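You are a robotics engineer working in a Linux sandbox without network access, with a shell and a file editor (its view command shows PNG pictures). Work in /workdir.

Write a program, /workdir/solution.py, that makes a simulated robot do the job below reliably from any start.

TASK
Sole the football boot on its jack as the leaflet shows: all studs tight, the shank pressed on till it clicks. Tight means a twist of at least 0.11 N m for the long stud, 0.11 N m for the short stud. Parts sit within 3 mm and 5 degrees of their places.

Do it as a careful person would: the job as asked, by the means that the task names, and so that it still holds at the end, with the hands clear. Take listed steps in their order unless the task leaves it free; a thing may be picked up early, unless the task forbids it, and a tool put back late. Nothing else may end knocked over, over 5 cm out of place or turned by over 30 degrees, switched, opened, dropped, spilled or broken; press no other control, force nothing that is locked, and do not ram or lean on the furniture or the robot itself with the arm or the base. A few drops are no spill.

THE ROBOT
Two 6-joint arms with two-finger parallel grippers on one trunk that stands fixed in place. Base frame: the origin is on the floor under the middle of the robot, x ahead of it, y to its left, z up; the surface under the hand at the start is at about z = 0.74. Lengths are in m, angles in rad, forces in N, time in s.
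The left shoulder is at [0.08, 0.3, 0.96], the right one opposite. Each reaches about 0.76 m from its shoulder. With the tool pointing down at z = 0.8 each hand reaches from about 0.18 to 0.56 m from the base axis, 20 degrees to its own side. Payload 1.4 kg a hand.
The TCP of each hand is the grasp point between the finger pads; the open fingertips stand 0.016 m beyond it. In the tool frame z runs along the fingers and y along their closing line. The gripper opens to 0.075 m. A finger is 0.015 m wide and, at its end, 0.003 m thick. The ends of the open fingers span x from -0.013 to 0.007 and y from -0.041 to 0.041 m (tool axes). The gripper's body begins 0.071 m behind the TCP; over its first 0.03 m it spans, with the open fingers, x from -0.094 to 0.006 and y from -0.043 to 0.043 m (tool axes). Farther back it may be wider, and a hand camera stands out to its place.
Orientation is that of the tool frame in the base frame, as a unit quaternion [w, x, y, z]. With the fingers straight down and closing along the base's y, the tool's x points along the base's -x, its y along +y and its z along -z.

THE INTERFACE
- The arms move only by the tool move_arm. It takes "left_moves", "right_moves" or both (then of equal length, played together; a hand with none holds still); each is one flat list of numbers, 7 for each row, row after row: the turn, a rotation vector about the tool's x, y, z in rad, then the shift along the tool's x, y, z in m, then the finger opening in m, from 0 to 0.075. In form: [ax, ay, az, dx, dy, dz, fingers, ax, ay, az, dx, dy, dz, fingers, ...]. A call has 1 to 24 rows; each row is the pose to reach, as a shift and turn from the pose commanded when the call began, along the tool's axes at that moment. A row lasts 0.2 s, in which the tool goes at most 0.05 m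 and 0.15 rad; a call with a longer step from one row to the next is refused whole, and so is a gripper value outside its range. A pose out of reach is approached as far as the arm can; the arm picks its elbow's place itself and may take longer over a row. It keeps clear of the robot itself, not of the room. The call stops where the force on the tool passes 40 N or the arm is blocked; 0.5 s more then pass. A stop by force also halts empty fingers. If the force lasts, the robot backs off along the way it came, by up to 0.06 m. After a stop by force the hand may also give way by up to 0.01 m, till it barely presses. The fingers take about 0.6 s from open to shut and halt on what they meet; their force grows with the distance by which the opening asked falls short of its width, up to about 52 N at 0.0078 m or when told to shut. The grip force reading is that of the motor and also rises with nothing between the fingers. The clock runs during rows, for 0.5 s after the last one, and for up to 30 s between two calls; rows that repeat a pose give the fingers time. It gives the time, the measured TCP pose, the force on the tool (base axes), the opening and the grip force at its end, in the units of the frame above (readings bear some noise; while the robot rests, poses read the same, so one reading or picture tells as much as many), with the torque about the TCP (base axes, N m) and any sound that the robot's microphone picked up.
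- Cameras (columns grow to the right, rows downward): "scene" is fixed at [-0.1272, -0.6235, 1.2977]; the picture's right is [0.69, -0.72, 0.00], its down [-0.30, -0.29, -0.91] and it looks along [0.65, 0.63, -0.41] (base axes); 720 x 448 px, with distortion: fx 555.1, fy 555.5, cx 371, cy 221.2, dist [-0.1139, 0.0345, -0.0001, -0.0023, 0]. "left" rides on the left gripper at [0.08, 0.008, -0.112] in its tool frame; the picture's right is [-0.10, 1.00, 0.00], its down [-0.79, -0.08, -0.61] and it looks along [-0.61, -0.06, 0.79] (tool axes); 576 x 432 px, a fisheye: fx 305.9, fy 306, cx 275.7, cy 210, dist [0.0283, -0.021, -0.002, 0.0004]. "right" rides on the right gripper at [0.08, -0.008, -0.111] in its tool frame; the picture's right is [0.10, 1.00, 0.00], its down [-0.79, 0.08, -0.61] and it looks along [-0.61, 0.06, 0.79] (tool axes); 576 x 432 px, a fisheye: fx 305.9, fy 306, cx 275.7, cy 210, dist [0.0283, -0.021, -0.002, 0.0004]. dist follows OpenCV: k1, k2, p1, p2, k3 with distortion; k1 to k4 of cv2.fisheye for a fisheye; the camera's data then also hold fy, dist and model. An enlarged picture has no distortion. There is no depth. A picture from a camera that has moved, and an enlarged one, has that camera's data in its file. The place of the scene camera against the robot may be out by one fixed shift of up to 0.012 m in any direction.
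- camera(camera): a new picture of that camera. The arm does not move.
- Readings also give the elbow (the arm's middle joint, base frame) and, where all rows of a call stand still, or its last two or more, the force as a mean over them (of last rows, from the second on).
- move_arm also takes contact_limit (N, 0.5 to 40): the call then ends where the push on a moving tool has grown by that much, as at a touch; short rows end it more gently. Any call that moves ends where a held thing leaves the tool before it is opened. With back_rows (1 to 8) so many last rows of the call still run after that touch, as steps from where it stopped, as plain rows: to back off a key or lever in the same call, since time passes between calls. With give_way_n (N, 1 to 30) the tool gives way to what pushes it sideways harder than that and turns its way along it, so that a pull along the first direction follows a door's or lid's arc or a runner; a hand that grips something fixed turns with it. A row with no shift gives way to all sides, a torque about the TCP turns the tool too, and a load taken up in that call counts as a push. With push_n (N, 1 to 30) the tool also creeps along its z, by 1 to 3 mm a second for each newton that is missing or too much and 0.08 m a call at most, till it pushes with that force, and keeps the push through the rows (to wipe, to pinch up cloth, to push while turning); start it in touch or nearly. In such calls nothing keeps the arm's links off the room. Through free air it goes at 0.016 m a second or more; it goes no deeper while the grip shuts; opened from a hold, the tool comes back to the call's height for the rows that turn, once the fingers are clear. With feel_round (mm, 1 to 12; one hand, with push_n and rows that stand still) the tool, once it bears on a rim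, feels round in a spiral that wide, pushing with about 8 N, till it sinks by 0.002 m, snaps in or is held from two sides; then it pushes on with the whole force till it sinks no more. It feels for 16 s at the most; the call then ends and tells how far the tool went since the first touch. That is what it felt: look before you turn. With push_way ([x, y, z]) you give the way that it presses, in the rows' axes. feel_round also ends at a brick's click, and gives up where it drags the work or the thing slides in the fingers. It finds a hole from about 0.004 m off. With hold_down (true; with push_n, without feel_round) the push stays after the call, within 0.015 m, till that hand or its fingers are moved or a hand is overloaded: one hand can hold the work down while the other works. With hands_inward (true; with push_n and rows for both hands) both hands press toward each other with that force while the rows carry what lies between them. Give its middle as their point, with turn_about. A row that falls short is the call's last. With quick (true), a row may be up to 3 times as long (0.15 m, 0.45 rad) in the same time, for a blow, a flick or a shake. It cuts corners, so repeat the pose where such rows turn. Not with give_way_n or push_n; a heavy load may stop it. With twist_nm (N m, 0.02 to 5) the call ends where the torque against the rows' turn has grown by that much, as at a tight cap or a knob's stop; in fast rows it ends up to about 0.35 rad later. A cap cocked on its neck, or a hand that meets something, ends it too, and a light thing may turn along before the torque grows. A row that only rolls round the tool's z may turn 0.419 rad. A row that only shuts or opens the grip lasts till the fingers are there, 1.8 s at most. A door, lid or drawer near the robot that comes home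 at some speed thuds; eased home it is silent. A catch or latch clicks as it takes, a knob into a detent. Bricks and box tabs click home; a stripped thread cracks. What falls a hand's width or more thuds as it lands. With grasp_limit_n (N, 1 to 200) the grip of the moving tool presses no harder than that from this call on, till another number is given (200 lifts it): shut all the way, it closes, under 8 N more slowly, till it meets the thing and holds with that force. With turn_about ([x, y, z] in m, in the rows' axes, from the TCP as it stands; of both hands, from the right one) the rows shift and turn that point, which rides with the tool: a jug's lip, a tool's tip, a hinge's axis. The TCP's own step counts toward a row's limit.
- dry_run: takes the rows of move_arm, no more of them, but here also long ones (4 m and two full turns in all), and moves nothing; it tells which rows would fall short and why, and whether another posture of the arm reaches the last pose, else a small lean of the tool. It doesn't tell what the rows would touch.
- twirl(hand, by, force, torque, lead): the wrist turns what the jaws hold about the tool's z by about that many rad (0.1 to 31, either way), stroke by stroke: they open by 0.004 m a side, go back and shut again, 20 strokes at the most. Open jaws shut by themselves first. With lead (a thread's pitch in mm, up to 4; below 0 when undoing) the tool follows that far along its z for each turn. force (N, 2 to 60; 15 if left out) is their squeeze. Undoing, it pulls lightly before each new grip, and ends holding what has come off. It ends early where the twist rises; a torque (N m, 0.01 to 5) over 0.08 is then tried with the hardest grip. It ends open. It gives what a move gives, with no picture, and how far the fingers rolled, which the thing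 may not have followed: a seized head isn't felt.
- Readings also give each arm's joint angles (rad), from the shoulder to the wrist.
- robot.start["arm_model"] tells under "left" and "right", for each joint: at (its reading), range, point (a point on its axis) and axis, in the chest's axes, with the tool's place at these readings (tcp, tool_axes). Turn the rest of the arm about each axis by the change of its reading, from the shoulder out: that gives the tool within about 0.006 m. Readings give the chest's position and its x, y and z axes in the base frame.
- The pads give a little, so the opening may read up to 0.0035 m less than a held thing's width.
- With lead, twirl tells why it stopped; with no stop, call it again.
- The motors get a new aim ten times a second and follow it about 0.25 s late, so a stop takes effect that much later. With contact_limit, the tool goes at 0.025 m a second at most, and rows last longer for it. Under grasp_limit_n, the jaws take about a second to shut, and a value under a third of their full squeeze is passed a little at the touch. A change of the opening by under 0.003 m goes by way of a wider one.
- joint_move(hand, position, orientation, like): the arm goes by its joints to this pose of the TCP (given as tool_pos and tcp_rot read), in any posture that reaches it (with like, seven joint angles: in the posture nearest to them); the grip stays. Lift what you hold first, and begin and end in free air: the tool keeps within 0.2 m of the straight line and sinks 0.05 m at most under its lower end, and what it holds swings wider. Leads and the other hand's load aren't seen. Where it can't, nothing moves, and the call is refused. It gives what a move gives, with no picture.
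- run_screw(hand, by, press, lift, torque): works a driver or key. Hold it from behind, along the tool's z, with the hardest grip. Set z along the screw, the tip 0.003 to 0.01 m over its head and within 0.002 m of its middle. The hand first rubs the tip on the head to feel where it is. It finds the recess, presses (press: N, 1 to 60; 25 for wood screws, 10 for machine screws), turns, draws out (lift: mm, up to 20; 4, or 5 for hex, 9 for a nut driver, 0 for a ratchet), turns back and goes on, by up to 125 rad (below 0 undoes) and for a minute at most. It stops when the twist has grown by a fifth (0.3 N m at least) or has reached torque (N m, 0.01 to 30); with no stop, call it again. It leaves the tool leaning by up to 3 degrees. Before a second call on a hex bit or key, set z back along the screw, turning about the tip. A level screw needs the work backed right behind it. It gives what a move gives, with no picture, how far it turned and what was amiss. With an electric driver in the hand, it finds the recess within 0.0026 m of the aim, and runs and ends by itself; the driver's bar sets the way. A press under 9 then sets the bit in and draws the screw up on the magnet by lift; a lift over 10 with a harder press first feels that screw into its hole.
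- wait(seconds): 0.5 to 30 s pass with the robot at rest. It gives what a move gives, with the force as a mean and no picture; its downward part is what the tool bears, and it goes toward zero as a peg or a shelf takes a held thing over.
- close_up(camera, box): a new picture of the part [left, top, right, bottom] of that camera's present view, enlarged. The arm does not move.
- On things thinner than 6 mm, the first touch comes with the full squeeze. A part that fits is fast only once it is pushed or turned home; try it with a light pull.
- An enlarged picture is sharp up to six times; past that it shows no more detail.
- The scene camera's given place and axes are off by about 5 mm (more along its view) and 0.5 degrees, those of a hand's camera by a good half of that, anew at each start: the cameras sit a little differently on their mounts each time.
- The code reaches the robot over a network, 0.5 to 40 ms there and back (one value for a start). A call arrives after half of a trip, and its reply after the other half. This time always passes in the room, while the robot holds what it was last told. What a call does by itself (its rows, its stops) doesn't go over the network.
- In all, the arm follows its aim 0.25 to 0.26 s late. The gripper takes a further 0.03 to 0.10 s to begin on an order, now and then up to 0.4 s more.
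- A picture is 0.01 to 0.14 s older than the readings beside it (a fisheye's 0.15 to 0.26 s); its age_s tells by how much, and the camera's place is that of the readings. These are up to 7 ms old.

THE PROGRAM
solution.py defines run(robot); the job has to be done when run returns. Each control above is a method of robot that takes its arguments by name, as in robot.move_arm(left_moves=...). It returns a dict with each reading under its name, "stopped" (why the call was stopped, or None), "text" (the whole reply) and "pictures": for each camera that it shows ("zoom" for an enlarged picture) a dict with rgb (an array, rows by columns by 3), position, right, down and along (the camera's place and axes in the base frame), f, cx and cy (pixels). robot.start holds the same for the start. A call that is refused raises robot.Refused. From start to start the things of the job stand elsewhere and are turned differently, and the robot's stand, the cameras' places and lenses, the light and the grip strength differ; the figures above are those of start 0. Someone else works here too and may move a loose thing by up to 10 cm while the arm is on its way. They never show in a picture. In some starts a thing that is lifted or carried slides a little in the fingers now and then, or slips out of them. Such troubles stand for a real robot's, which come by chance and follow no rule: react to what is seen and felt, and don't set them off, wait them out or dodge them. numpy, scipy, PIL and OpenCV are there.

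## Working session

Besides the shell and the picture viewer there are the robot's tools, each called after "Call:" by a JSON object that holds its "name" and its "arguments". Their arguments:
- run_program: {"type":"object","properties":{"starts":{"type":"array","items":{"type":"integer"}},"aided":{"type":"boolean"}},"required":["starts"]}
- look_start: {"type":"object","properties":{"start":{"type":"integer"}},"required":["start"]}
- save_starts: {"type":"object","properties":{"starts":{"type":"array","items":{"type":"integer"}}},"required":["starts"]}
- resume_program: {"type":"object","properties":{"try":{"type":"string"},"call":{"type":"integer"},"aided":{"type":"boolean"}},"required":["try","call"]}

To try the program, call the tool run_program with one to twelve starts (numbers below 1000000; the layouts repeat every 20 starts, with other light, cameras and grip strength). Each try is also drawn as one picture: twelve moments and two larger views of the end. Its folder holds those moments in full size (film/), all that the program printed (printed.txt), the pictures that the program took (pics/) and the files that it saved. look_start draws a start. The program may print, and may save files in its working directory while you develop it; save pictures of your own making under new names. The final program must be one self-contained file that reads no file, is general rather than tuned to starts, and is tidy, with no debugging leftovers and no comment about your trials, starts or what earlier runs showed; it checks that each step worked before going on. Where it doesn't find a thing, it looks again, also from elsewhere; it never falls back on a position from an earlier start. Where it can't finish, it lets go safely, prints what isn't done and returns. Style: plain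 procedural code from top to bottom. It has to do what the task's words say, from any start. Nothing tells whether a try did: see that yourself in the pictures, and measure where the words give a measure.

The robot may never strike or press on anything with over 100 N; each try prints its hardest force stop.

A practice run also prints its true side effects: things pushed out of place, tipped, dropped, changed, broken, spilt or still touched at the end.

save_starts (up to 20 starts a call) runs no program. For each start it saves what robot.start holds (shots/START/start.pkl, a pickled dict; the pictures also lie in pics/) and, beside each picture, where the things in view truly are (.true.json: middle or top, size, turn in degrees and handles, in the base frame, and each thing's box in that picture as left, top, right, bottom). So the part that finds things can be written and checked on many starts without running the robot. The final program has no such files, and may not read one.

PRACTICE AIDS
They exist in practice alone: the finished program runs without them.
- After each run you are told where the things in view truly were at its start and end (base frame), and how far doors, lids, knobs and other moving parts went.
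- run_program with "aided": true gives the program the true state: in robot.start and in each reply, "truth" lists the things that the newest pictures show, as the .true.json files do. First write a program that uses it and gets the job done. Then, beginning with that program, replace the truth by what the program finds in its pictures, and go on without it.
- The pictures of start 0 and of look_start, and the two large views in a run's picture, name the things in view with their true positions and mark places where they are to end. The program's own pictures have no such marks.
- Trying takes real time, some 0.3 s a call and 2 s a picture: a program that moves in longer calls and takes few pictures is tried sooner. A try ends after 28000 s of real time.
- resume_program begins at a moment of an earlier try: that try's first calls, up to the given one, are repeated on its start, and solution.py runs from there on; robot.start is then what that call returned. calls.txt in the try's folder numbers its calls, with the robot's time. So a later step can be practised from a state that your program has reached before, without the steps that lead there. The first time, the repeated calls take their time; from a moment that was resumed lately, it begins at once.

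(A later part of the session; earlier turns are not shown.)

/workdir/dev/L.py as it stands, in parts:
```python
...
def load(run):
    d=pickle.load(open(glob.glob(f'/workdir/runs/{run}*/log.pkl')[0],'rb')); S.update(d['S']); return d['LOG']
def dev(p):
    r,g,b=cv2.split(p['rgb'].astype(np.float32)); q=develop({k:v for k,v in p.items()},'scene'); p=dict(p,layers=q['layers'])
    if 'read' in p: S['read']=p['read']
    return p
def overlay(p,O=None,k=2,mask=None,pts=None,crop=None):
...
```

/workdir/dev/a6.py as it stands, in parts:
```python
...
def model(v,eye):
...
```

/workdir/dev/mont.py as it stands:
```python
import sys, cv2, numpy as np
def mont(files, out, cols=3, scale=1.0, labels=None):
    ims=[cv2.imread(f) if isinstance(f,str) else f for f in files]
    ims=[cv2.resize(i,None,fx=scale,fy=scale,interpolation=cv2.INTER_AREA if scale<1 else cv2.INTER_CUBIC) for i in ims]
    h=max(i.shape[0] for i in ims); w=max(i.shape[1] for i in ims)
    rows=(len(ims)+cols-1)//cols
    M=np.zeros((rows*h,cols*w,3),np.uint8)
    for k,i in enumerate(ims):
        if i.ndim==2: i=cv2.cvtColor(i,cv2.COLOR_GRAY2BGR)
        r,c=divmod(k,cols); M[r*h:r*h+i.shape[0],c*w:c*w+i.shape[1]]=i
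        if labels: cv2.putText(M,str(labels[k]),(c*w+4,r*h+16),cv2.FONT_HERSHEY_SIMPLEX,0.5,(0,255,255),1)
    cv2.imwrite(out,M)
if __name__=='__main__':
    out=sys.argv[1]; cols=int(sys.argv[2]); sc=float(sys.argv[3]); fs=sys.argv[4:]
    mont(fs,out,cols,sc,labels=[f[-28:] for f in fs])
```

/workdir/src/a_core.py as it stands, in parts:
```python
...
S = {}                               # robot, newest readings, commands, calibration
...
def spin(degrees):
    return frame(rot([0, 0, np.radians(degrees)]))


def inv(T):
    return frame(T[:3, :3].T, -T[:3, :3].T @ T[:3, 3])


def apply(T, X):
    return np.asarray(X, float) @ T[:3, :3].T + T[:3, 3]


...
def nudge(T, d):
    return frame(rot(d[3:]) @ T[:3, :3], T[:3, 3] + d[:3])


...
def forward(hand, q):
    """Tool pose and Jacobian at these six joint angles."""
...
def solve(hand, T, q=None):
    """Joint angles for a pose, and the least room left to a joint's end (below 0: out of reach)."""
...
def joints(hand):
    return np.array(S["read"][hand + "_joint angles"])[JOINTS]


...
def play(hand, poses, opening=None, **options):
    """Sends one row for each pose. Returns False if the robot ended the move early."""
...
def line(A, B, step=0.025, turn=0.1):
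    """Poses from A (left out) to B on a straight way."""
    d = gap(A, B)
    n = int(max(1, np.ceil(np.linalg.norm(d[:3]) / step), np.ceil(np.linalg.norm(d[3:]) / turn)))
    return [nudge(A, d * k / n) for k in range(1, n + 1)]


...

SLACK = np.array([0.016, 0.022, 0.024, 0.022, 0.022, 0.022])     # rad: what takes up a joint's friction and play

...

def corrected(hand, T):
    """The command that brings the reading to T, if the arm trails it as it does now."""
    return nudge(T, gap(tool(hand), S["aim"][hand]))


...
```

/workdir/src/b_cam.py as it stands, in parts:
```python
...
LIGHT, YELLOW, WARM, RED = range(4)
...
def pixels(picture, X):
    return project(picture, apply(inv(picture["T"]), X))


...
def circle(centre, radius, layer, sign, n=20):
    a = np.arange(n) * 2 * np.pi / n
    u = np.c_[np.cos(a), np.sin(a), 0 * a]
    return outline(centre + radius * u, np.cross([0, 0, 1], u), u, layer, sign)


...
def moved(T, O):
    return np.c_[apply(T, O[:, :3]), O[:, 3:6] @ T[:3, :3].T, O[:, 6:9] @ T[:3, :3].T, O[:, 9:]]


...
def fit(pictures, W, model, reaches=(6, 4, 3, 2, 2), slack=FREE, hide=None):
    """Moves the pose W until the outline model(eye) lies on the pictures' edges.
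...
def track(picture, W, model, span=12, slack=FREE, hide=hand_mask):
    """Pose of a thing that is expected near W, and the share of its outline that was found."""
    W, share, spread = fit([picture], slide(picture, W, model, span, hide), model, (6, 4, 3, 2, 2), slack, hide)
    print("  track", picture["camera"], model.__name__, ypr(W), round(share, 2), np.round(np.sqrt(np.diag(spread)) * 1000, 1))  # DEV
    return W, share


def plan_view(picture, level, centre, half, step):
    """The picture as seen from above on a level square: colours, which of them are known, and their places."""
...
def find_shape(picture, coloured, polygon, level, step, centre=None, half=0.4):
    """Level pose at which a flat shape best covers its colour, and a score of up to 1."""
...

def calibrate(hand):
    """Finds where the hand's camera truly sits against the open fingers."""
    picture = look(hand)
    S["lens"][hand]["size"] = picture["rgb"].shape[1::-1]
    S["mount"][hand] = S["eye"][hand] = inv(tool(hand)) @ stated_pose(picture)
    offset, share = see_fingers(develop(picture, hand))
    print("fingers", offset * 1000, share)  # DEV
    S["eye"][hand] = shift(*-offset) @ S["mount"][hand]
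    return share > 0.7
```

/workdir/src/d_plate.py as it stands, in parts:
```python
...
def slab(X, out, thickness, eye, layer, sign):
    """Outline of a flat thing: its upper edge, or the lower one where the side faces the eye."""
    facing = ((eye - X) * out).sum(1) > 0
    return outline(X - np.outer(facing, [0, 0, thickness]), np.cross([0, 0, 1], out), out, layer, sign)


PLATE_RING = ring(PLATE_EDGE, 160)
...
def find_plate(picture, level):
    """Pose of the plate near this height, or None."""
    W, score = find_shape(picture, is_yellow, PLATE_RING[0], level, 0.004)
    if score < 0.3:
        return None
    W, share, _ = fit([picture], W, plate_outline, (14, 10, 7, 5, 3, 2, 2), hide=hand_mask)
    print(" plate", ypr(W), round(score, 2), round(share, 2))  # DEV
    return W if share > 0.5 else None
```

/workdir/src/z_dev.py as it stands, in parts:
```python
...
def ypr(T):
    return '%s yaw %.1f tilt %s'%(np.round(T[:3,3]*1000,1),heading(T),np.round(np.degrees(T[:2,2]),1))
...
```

```bash
cd /workdir && python3 - <<'EOF'
s=open('src/a_core.py').read()
old=s[s.index('SLACK = np.array'):s.index('def corrected')]
new='''SLACK = np.array([0.024, 0.024, 0.026, 0.026, 0.028, 0.028])     # rad: what takes up a joint's friction and play


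def run_up(hand, T, rise=0.014):
    """The step back from T after which every joint arrives turning as it would on the way further down."""
    J = forward(hand, solve(hand, T, joints(hand))[0])[1]
    up = np.linalg.solve(J, [0, 0, rise, 0, 0, 0])
    back = J @ (np.sign(up) * np.maximum(np.abs(up), SLACK))
    back[2] = max(back[2], rise)
    return back


def come_down(hand, T, back, opening=None):
    """Comes to the command T by way of the step back, so that the joints' friction always acts alike."""
    way = [nudge(T, back * part) for part in (1, 0.8, 0.6, 0.4, 0.25, 0.12, 0, 0)]
    return play(hand, line(S["aim"][hand], way[0]) + way, opening)


'''
s=s.replace(old,new)
open('src/a_core.py','w').write(s)
open('src/e_holder.py','w').write('''

# ---------------------------------------------------------------- the stud holder
# Its frame lies amid the upper face, x along the long side.

def rounded(length, breadth, radius, n):
    """Points and outward directions round a rectangle with rounded corners."""
    X, out = [], []
    for k in range(4):
        turn = spin(90 * k)[:3, :3]
        a, b = np.array([length, breadth] if k % 2 == 0 else [breadth, length]) / 2 - radius
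        side = np.linspace(-b, b, int(n * b / (length + breadth)) + 2)[1:-1]
        arc = np.linspace(0, np.pi / 2, int(2 * n * radius / (length + breadth)) + 2)[1:]
        u = np.vstack([np.tile([1.0, 0, 0], (len(side), 1)), np.c_[np.cos(arc), np.sin(arc), 0 * arc]])
        centres = np.c_[np.full(len(u), a), np.r_[side, np.full(len(arc), b)], np.zeros(len(u))]
        X.append((centres + radius * u) @ turn.T)
        out.append(u @ turn.T)
    return np.vstack(X), np.vstack(out)


HOLDER_RING = rounded(0.15, 0.1, 0.004, 140)
HOLDER_THICK = 0.014
PLACES = np.array([(x, y, 0) for y in (-0.025, 0.025) for x in (-0.05, 0, 0.05)])


def holder_outline(eye):
    return slab(*HOLDER_RING, HOLDER_THICK, eye, WARM, -1)


def is_wood(rgb):
    r, g, b = np.moveaxis(rgb.astype(float), -1, 0)
    return (r - b > 0.3 * r + 4) & (g > 0.5 * r) & (g < 0.85 * r)
''')
EOF
cat > dev/a8.py <<'EOF'
exec(open('/workdir/dev/L.py').read())
LOG=[dev(p) for p in load('007')]
ims=[]
for i in (2,3,5,13):
    p=LOG[i]; W,sc=find_shape(p,is_wood,HOLDER_RING[0],.754,.003); print(ypr(W),sc)
    W,sh=track(p,W,holder_outline); W,sh=track(p,W,holder_outline,2)
    if i in(3,5):
        rgb,known,X=plan_view(dict(p,T=inv(W)@p['T'],tool=inv(W)@p['tool']),0,(0,0),.085,.0002)
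        im=rgb[130:-130,:,::-1].copy()
        for q in np.r_[HOLDER_RING[0],PLACES]: cv2.circle(im,(int((q[0]+.085)/.0002),int((q[1]+.085)/.0002)-130),1,(255,255,0),-1)
        ims.append(im)
    if i in (5,13): ims.append(overlay(p,moved(W,holder_outline(apply(inv(W),p['T'][:3,3]))),1.4,pts=pixels(p,apply(W,PLACES)))[:590])
mont(ims,'dev/m1.png',2)
EOF
python3 dev/a8.py
```

```text
[ 429.8 -153.2  754. ] yaw 92.0 tilt [0. 0.] 0.7086417078971863
  track right holder_outline [ 439.2 -155.5  745.4] yaw 88.9 tilt [2.1 2.5] 1.0 [0.1 0.3 0.4 4.7 4.9 3.7]
  track right holder_outline [ 439.2 -155.5  745.4] yaw 88.9 tilt [2.1 2.5] 1.0 [0.1 0.3 0.4 4.7 4.9 3.7]
[ 426.8 -156.2  754. ] yaw 92.0 tilt [0. 0.] 0.7619968056678772
  track right holder_outline [ 429.8 -161.9  755.4] yaw 89.7 tilt [2.9 1.9] 0.47 [ 9.4 13.8 11.6 68.7 44.8 52.5]
  track right holder_outline [ 429.6 -161.9  755.5] yaw 89.7 tilt [2.8 2. ] 0.47 [ 9.4 13.8 11.6 68.7 44.8 52.5]
[ 420.9 -153.5  754. ] yaw 92.0 tilt [0. 0.] 0.5789682865142822
  track right holder_outline [ 419.6 -151.1  753.3] yaw 88.7 tilt [-0.7  2.8] 0.38 [ 1.1 17.1  9.8 91.4  5.6 10. ]
  track right holder_outline [ 418.6 -151.   753.6] yaw 88.7 tilt [-0.9  2.8] 0.38 [ 1.1 17.   9.8 91.4  5.6 10.1]
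[ 415.9 -175.5  754. ] yaw 96.0 tilt [0. 0.] 0.5566375851631165
  track right holder_outline [ 417.4 -178.6  756.1] yaw 93.9 tilt [4.1 1.3] 0.23 [11.1 17.2  5.1 42.  24.9 81.3]
  track right holder_outline [ 417.4 -178.5  756. ] yaw 93.8 tilt [4.  1.3] 0.23 [11.1 17.2  5.1 41.9 25.  81.3]
```

View /workdir/dev/m1.png

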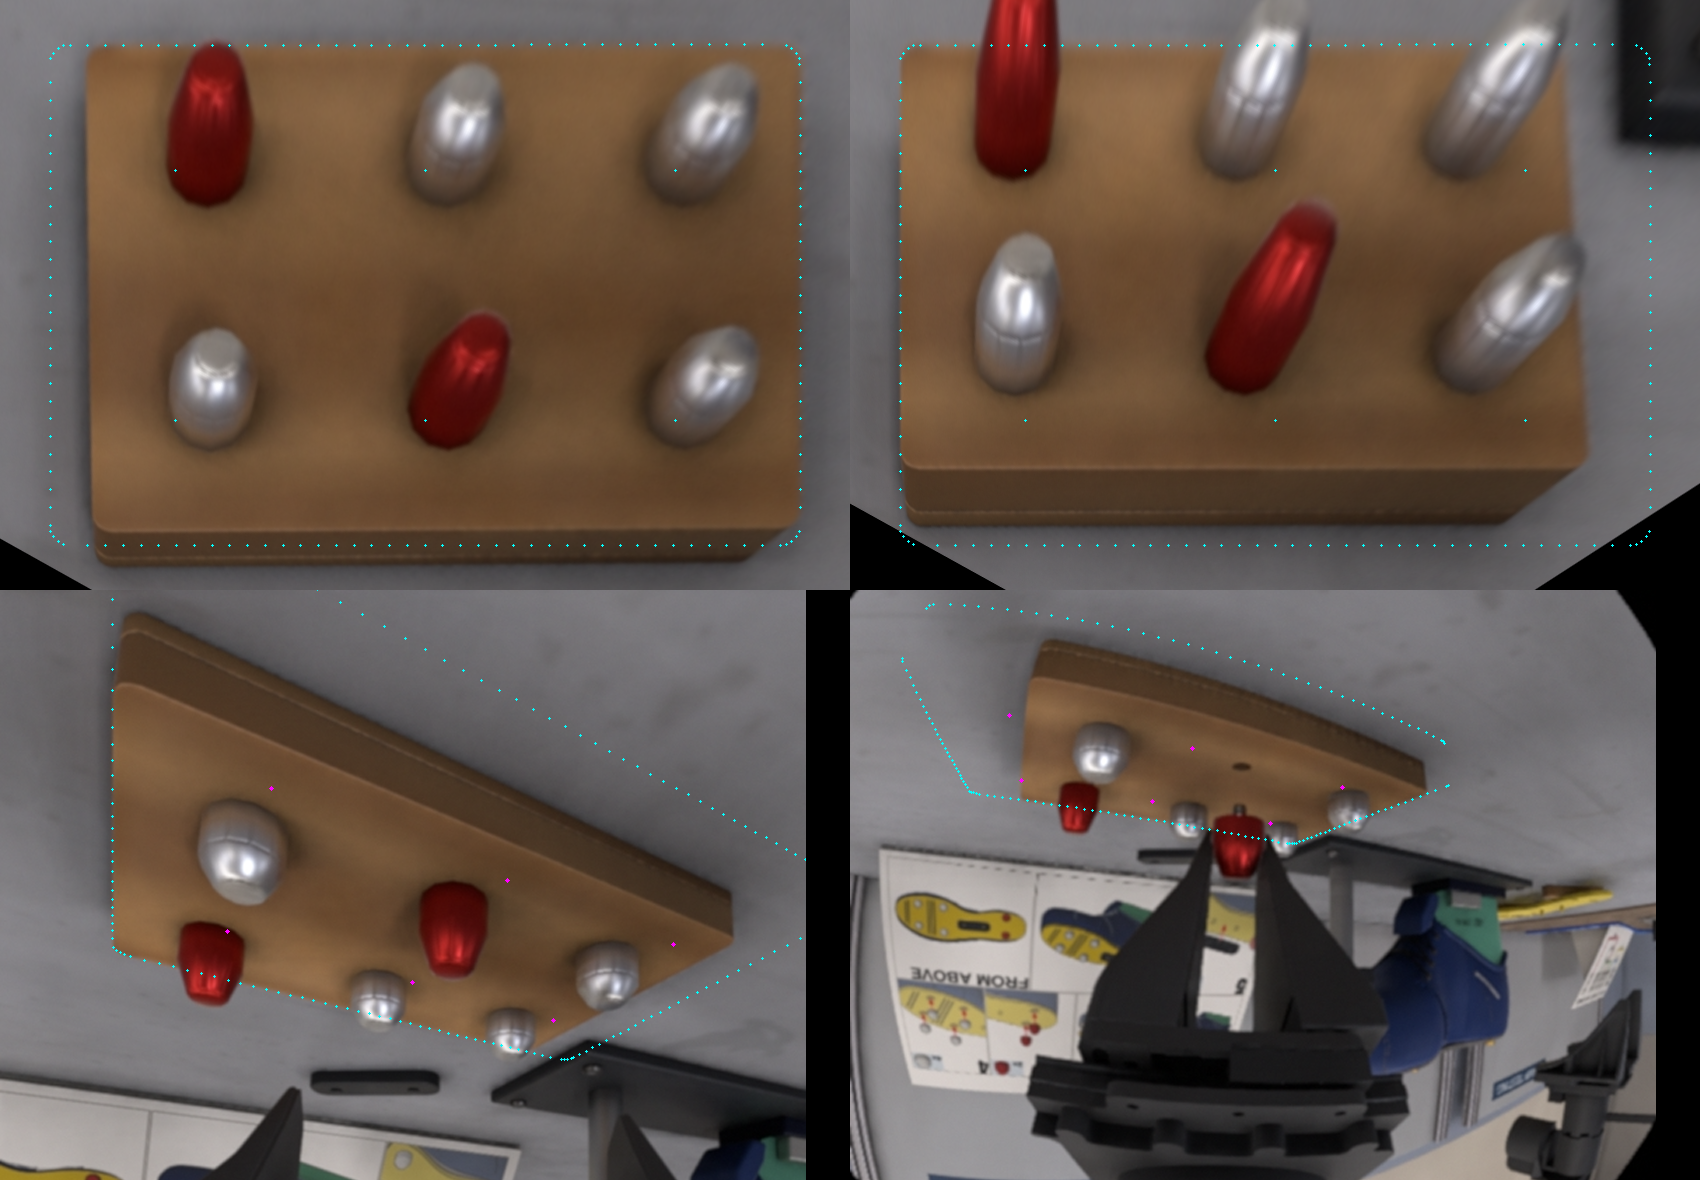

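```bash
cd /workdir && python3 - <<'EOF'
s=open('src/b_cam.py').read()
s=s.replace('''def calibrate(hand):''','''def locate(picture, coloured, polygon, model, level, step, least=0.6):
    """Pose of a flat thing that lies anywhere near this height, or None."""
    guesses = [find_shape(picture, coloured, polygon, level + z, step) for z in (0, -0.014, 0.014)]
    best = (least, None)
    for W, score in guesses:
        if score > 0.3:
            W, share, spread = fit([picture], W, model, (14, 10, 7, 5, 3, 2, 2), hide=hand_mask)
            print(" locate", model.__name__, ypr(W), round(score, 2), round(share, 2), np.sqrt(np.diag(spread)[:3].max()))  # DEV
            if share > best[0] and np.diag(spread)[:3].max() < 0.003 ** 2:
                best = (share, W)
    return best[1]


def calibrate(hand):''')
open('src/b_cam.py','w').write(s)
s=open('src/d_plate.py').read()
s=s[:s.index('    W, score = find_shape')]+'    return locate(picture, is_yellow, PLATE_RING[0], plate_outline, level, 0.004)\n'
open('src/d_plate.py','w').write(s)
EOF
cat >> src/e_holder.py <<'EOF'


def find_holder(picture, level):
    return locate(picture, is_wood, HOLDER_RING[0], holder_outline, level, 0.004, 0.7)
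EOF
cat > dev/a8.py <<'EOF'
exec(open('/workdir/dev/L.py').read())
LOG=[dev(p) for p in load('007')]
ims=[]; W=find_holder(LOG[2],.754)
for i in (3,4,5,13):
    p=LOG[i]
    W,sh=track(p,W,holder_outline); W,sh=track(p,W,holder_outline,2)
    if i in(3,5):
        rgb,known,X=plan_view(dict(p,T=inv(W)@p['T'],tool=inv(W)@p['tool']),0,(0,0),.085,.0002)
        im=rgb[130:-130,:,::-1].copy()
        for q in np.r_[HOLDER_RING[0],PLACES]: cv2.circle(im,(int((q[0]+.085)/.0002),int((q[1]+.085)/.0002)-130),1,(255,255,0),-1)
        ims.append(im)
    if i in (5,13): ims.append(overlay(p,moved(W,holder_outline(apply(inv(W),p['T'][:3,3]))),1.4 if i==5 else 3,pts=pixels(p,apply(W,PLACES)),crop=None if i==5 else (np.array([270,100]),(140,95)))[:590])
mont(ims,'dev/m1.png',2)
EOF
python3 dev/a8.py
```

```text
 locate holder_outline [ 439.2 -155.5  745.4] yaw 88.9 tilt [2.1 2.5] 0.7 1.0 0.00041145867798282463
 locate holder_outline [ 439.2 -155.5  745.4] yaw 88.9 tilt [2.1 2.5] 0.75 1.0 0.0004111951706836826
 locate holder_outline [ 439.2 -155.5  745.4] yaw 88.9 tilt [2.1 2.5] 0.59 1.0 0.0004113090120322429
  track right holder_outline [ 438.6 -155.1  746.2] yaw 89.0 tilt [2.1 2.6] 1.0 [0.1 0.2 0.3 3.  3.1 2.1]
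  track right holder_outline [ 438.6 -155.1  746.2] yaw 89.0 tilt [2.1 2.6] 1.0 [0.1 0.2 0.3 3.  3.1 2.1]
  track right holder_outline [ 443.5 -153.2  743.9] yaw 88.5 tilt [1.5 2.7] 0.86 [0.1 0.3 0.2 3.  3.2 3.3]
  track right holder_outline [ 443.5 -153.2  743.9] yaw 88.5 tilt [1.5 2.7] 0.86 [0.1 0.3 0.2 3.  3.2 3.3]
  track right holder_outline [ 442.5 -153.1  744.1] yaw 88.5 tilt [1.6 2.8] 0.87 [0.1 0.2 0.2 2.1 2.1 2. ]
  track right holder_outline [ 442.5 -153.1  744.1] yaw 88.5 tilt [1.6 2.8] 0.87 [0.1 0.2 0.2 2.1 2.  2. ]
  track right holder_outline [ 442.8 -153.5  743.6] yaw 88.9 tilt [1.7 2.8] 0.81 [0.1 0.4 0.2 3.  2.8 3.3]
  track right holder_outline [ 442.8 -153.5  743.6] yaw 88.9 tilt [1.7 2.8] 0.81 [0.1 0.4 0.2 3.  2.8 3.3]
```

View /workdir/dev/m1.png

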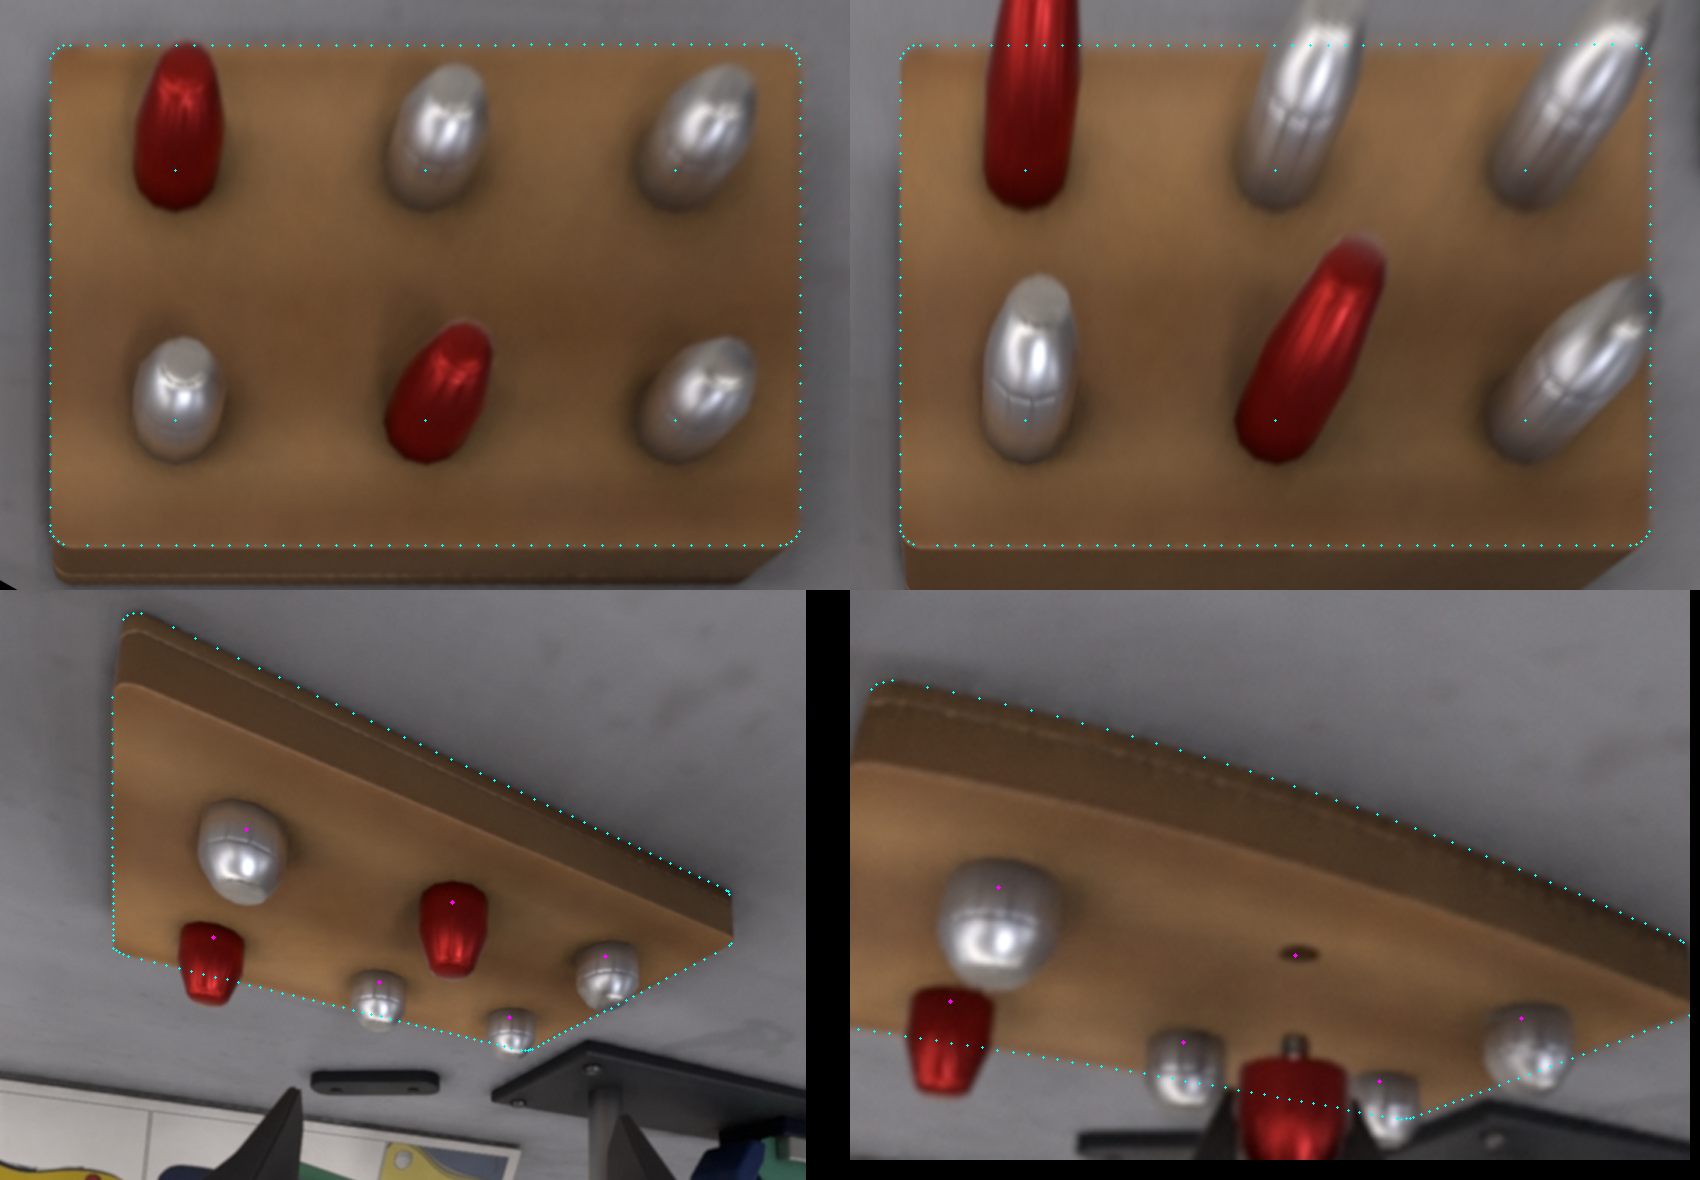

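```bash
cd /workdir; ls; ls src dev runs; cat build.sh; wc -l src/*; cat src/a_core.py
```

```text
build.sh
dev
pics
runs
shots
solution.py
src
start0
dev:
L.py
a1.py
a2.py
a3.py
a4.py
a5.py
a6.py
a7.py
a8.py
e1.py
e10.py
e2.py
e3.py
e4.py
e5.py
e6.py
e6h.py
e7.py
e8.py
e9.py
f1.py
f2.py
g1.py
g2.py
g3.py
kin.py
lib0.py
m1.png
m2.png
mont.py
off.py
plate.pkl
show.py
vis0.py

runs:
002_start8
003_start0
004_start0
005_start0
006_start0
007_start0
008_start0
009_start0
010_start0
011_start0
012_start0
013_start0
014_start0
015_start0
016_start0

src:
a_core.py
b_cam.py
c_boot.py
d_plate.py
e_holder.py
z_dev.py
#!/bin/bash
cat src/[a-y]_*.py src/z_dev.py "$@" > solution.py
  226 src/a_core.py
  348 src/b_cam.py
   38 src/c_boot.py
   49 src/d_plate.py
   36 src/e_holder.py
   40 src/z_dev.py
  737 total
import numpy as np
import cv2
from scipy import ndimage as ndi
from scipy.interpolate import CubicSpline
from scipy.spatial.transform import Rotation

HANDS = ("left", "right")
JOINTS = [0, 1, 3, 4, 5, 6]          # the third entry of the readings is no joint
S = {}                               # robot, newest readings, commands, calibration


class Failed(Exception):
    """A step that could not be done."""


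# ---------------------------------------------------------------- poses

def rot(v):
    return cv2.Rodrigues(np.asarray(v, float))[0]


def rotvec(R):
    return Rotation.from_matrix(R).as_rotvec()


def frame(R=np.eye(3), t=(0, 0, 0)):
    T = np.eye(4)
    T[:3, :3], T[:3, 3] = R, t
    return T


def shift(x=0.0, y=0.0, z=0.0):
    return frame(t=(x, y, z))


def spin(degrees):
    return frame(rot([0, 0, np.radians(degrees)]))


def inv(T):
    return frame(T[:3, :3].T, -T[:3, :3].T @ T[:3, 3])


def apply(T, X):
    return np.asarray(X, float) @ T[:3, :3].T + T[:3, 3]


def unit(v):
    return v / np.maximum(np.linalg.norm(v, axis=-1, keepdims=True), 1e-12)


def heading(T):
    return np.degrees(np.arctan2(T[1, 0], T[0, 0]))


def gap(A, B):
    """Shift and turn that lead from pose A to pose B, in the outer axes."""
    return np.r_[B[:3, 3] - A[:3, 3], rotvec(B[:3, :3] @ A[:3, :3].T)]


def nudge(T, d):
    return frame(rot(d[3:]) @ T[:3, :3], T[:3, 3] + d[:3])


def leaning(yaw, lean):
    """Tool axes with the fingers down, leaning forward (degrees) towards the heading yaw."""
    return spin(yaw) @ frame(rot([0, -np.radians(lean), 0]) @ np.diag([-1.0, 1.0, -1.0]))


def tool_at(point, yaw, lean):
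    return shift(*point) @ leaning(yaw, lean)


CORNER = np.array([0.006, 0, 0.0157])     # the lowest point of the leaning fingers, in the tool's axes
CAMERA = np.array([0.08, 0, -0.1115])


def corner_at(point, yaw, lean):
    return tool_at(point, yaw, lean) @ shift(*-CORNER)


def viewing(point, yaw, elevation, distance):
    """Tool pose whose camera sees the point from this side and height, clear of the fingers."""
    away = spin(yaw)[:3, :3] @ rot([0, np.radians(elevation), 0]) @ [-distance, 0, 0]
    return tool_at(np.asarray(point) + away, yaw, 70 - elevation) @ shift(*-CAMERA)


# ---------------------------------------------------------------- arm model

def forward(hand, q):
    """Tool pose and Jacobian at these six joint angles."""
    m = S["arm"][hand]
    R, t, axes, points = np.eye(3), np.zeros(3), [], []
    for angle, i in zip(q, JOINTS):
        a, p = np.array(m["axis"][i]), np.array(m["point"][i])
        axes.append(R @ a)
        points.append(R @ p + t)
        turn = rot(a * (angle - m["at"][i]))
        t, R = t + R @ (p - turn @ p), R @ turn
    tcp = R @ m["tcp"] + t
    C = S["chest"][:3, :3]
    J = np.c_[np.cross(axes, tcp - np.array(points)) @ C.T, np.array(axes) @ C.T].T
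    return S["chest"] @ frame(R @ np.array(m["tool_axes"]).T, tcp), J


def solve(hand, T, q=None):
    """Joint angles for a pose, and the least room left to a joint's end (below 0: out of reach)."""
    m = S["arm"][hand]
    low, high = np.array(m["range"])[JOINTS].T
    low[2] = 0.35                    # keeps the elbow bent
    if q is None:
        q = np.array(m["at"])[JOINTS]
        x, y, _ = apply(inv(S["chest"]), T[:3, 3]) - m["point"][0]
        q[0] = np.arctan2(y, x) * m["axis"][0][2]
    weight = np.array([1, 1, 1, 0.3, 0.3, 0.3])
    for _ in range(30):
        here, J = forward(hand, q)
        e, J = gap(here, T) * weight, J * weight[:, None]
        if np.linalg.norm(e) < 1e-4:
            return q, np.minimum(q - low, high - q).min()
        step = J.T @ np.linalg.solve(J @ J.T + 1e-4 * np.eye(6), e)
        q = np.clip(q + step * min(1, 0.4 / np.abs(step).max()), low, high)
    return q, -np.linalg.norm(e)


def room(hand, T):
    return solve(hand, T)[1]


# ---------------------------------------------------------------- readings and moves

def tool(hand):
    w, x, y, z = S["read"][hand + "_tcp_rot"]
    return frame(Rotation.from_quat([x, y, z, w]).as_matrix(), S["read"][hand + "_tool_pos"])


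def joints(hand):
    return np.array(S["read"][hand + "_joint angles"])[JOINTS]


def width(hand):
    return S["read"][hand + "_gripper_width"]


def begin(robot):
    start = robot.start
    S.update(robot=robot, read=start, arm=start["arm_model"], lens={}, mount={}, eye={})
    S["chest"] = frame(np.array(start["chest axes"]).T, start["chest position"])
    S["aim"] = {hand: tool(hand) for hand in HANDS}
    S["opening"] = {hand: width(hand) for hand in HANDS}
    for name, picture in start["pictures"].items():
        S["lens"][name] = {k: v for k, v in picture.items() if k != "rgb"}


def play(hand, poses, opening=None, **options):
    """Sends one row for each pose. Returns False if the robot ended the move early."""
    if opening is not None:
        S["opening"][hand] = opening
    for first in range(0, len(poses), 24):
        base, rows = inv(S["aim"][hand]), []
        for T in poses[first:first + 24]:
            D = base @ T
            rows += [*rotvec(D[:3, :3]), *D[:3, 3], S["opening"][hand]]
        S["read"] = S["robot"].move_arm(**{hand + "_moves": [float(v) for v in rows]}, **options)
        S["aim"][hand] = T
        trace(hand, options)  # DEV
        if S["read"]["stopped"] or "out of reach" in S["read"]["text"]:
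            S["aim"][hand] = tool(hand)
            return False
    return True


def line(A, B, step=0.025, turn=0.1):
    """Poses from A (left out) to B on a straight way."""
    d = gap(A, B)
    n = int(max(1, np.ceil(np.linalg.norm(d[:3]) / step), np.ceil(np.linalg.norm(d[3:]) / turn)))
    return [nudge(A, d * k / n) for k in range(1, n + 1)]


def go(hand, T, opening=None, step=0.025, rest=1, **options):
    return play(hand, line(S["aim"][hand], T, step) + [T] * rest, opening, **options)


def pause(seconds=0.5):
    S["read"] = S["robot"].wait(seconds=seconds)


SLACK = np.array([0.024, 0.024, 0.026, 0.026, 0.028, 0.028])     # rad: what takes up a joint's friction and play


def run_up(hand, T, rise=0.014):
    """The step back from T after which every joint arrives turning as it would on the way further down."""
    J = forward(hand, solve(hand, T, joints(hand))[0])[1]
    up = np.linalg.solve(J, [0, 0, rise, 0, 0, 0])
    back = J @ (np.sign(up) * np.maximum(np.abs(up), SLACK))
    back[2] = max(back[2], rise)
    return back


def come_down(hand, T, back, opening=None):
    """Comes to the command T by way of the step back, so that the joints' friction always acts alike."""
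    way = [nudge(T, back * part) for part in (1, 0.8, 0.6, 0.4, 0.25, 0.12, 0, 0)]
    return play(hand, line(S["aim"][hand], way[0]) + way, opening)


def corrected(hand, T):
    """The command that brings the reading to T, if the arm trails it as it does now."""
    return nudge(T, gap(tool(hand), S["aim"][hand]))


def steer(hand, target, within, tries=5, opening=None):
    """Looks and corrects until the tool stands at target(), the pose that a new picture calls for."""
    back = None
    for attempt in range(tries + 1):
        T = target()
        if T is None:
            return False
        miss = gap(tool(hand), T)
        print("   miss", np.round(miss * 1000, 1))  # DEV
        if back is not None and np.linalg.norm(miss[:3]) < within and np.linalg.norm(miss[3:]) < 12 * within:
            return True
        if back is None:
            back = run_up(hand, T)
        if attempt < tries:
            come_down(hand, corrected(hand, T), back, opening)
    return np.linalg.norm(miss[:3]) < 2 * within
```

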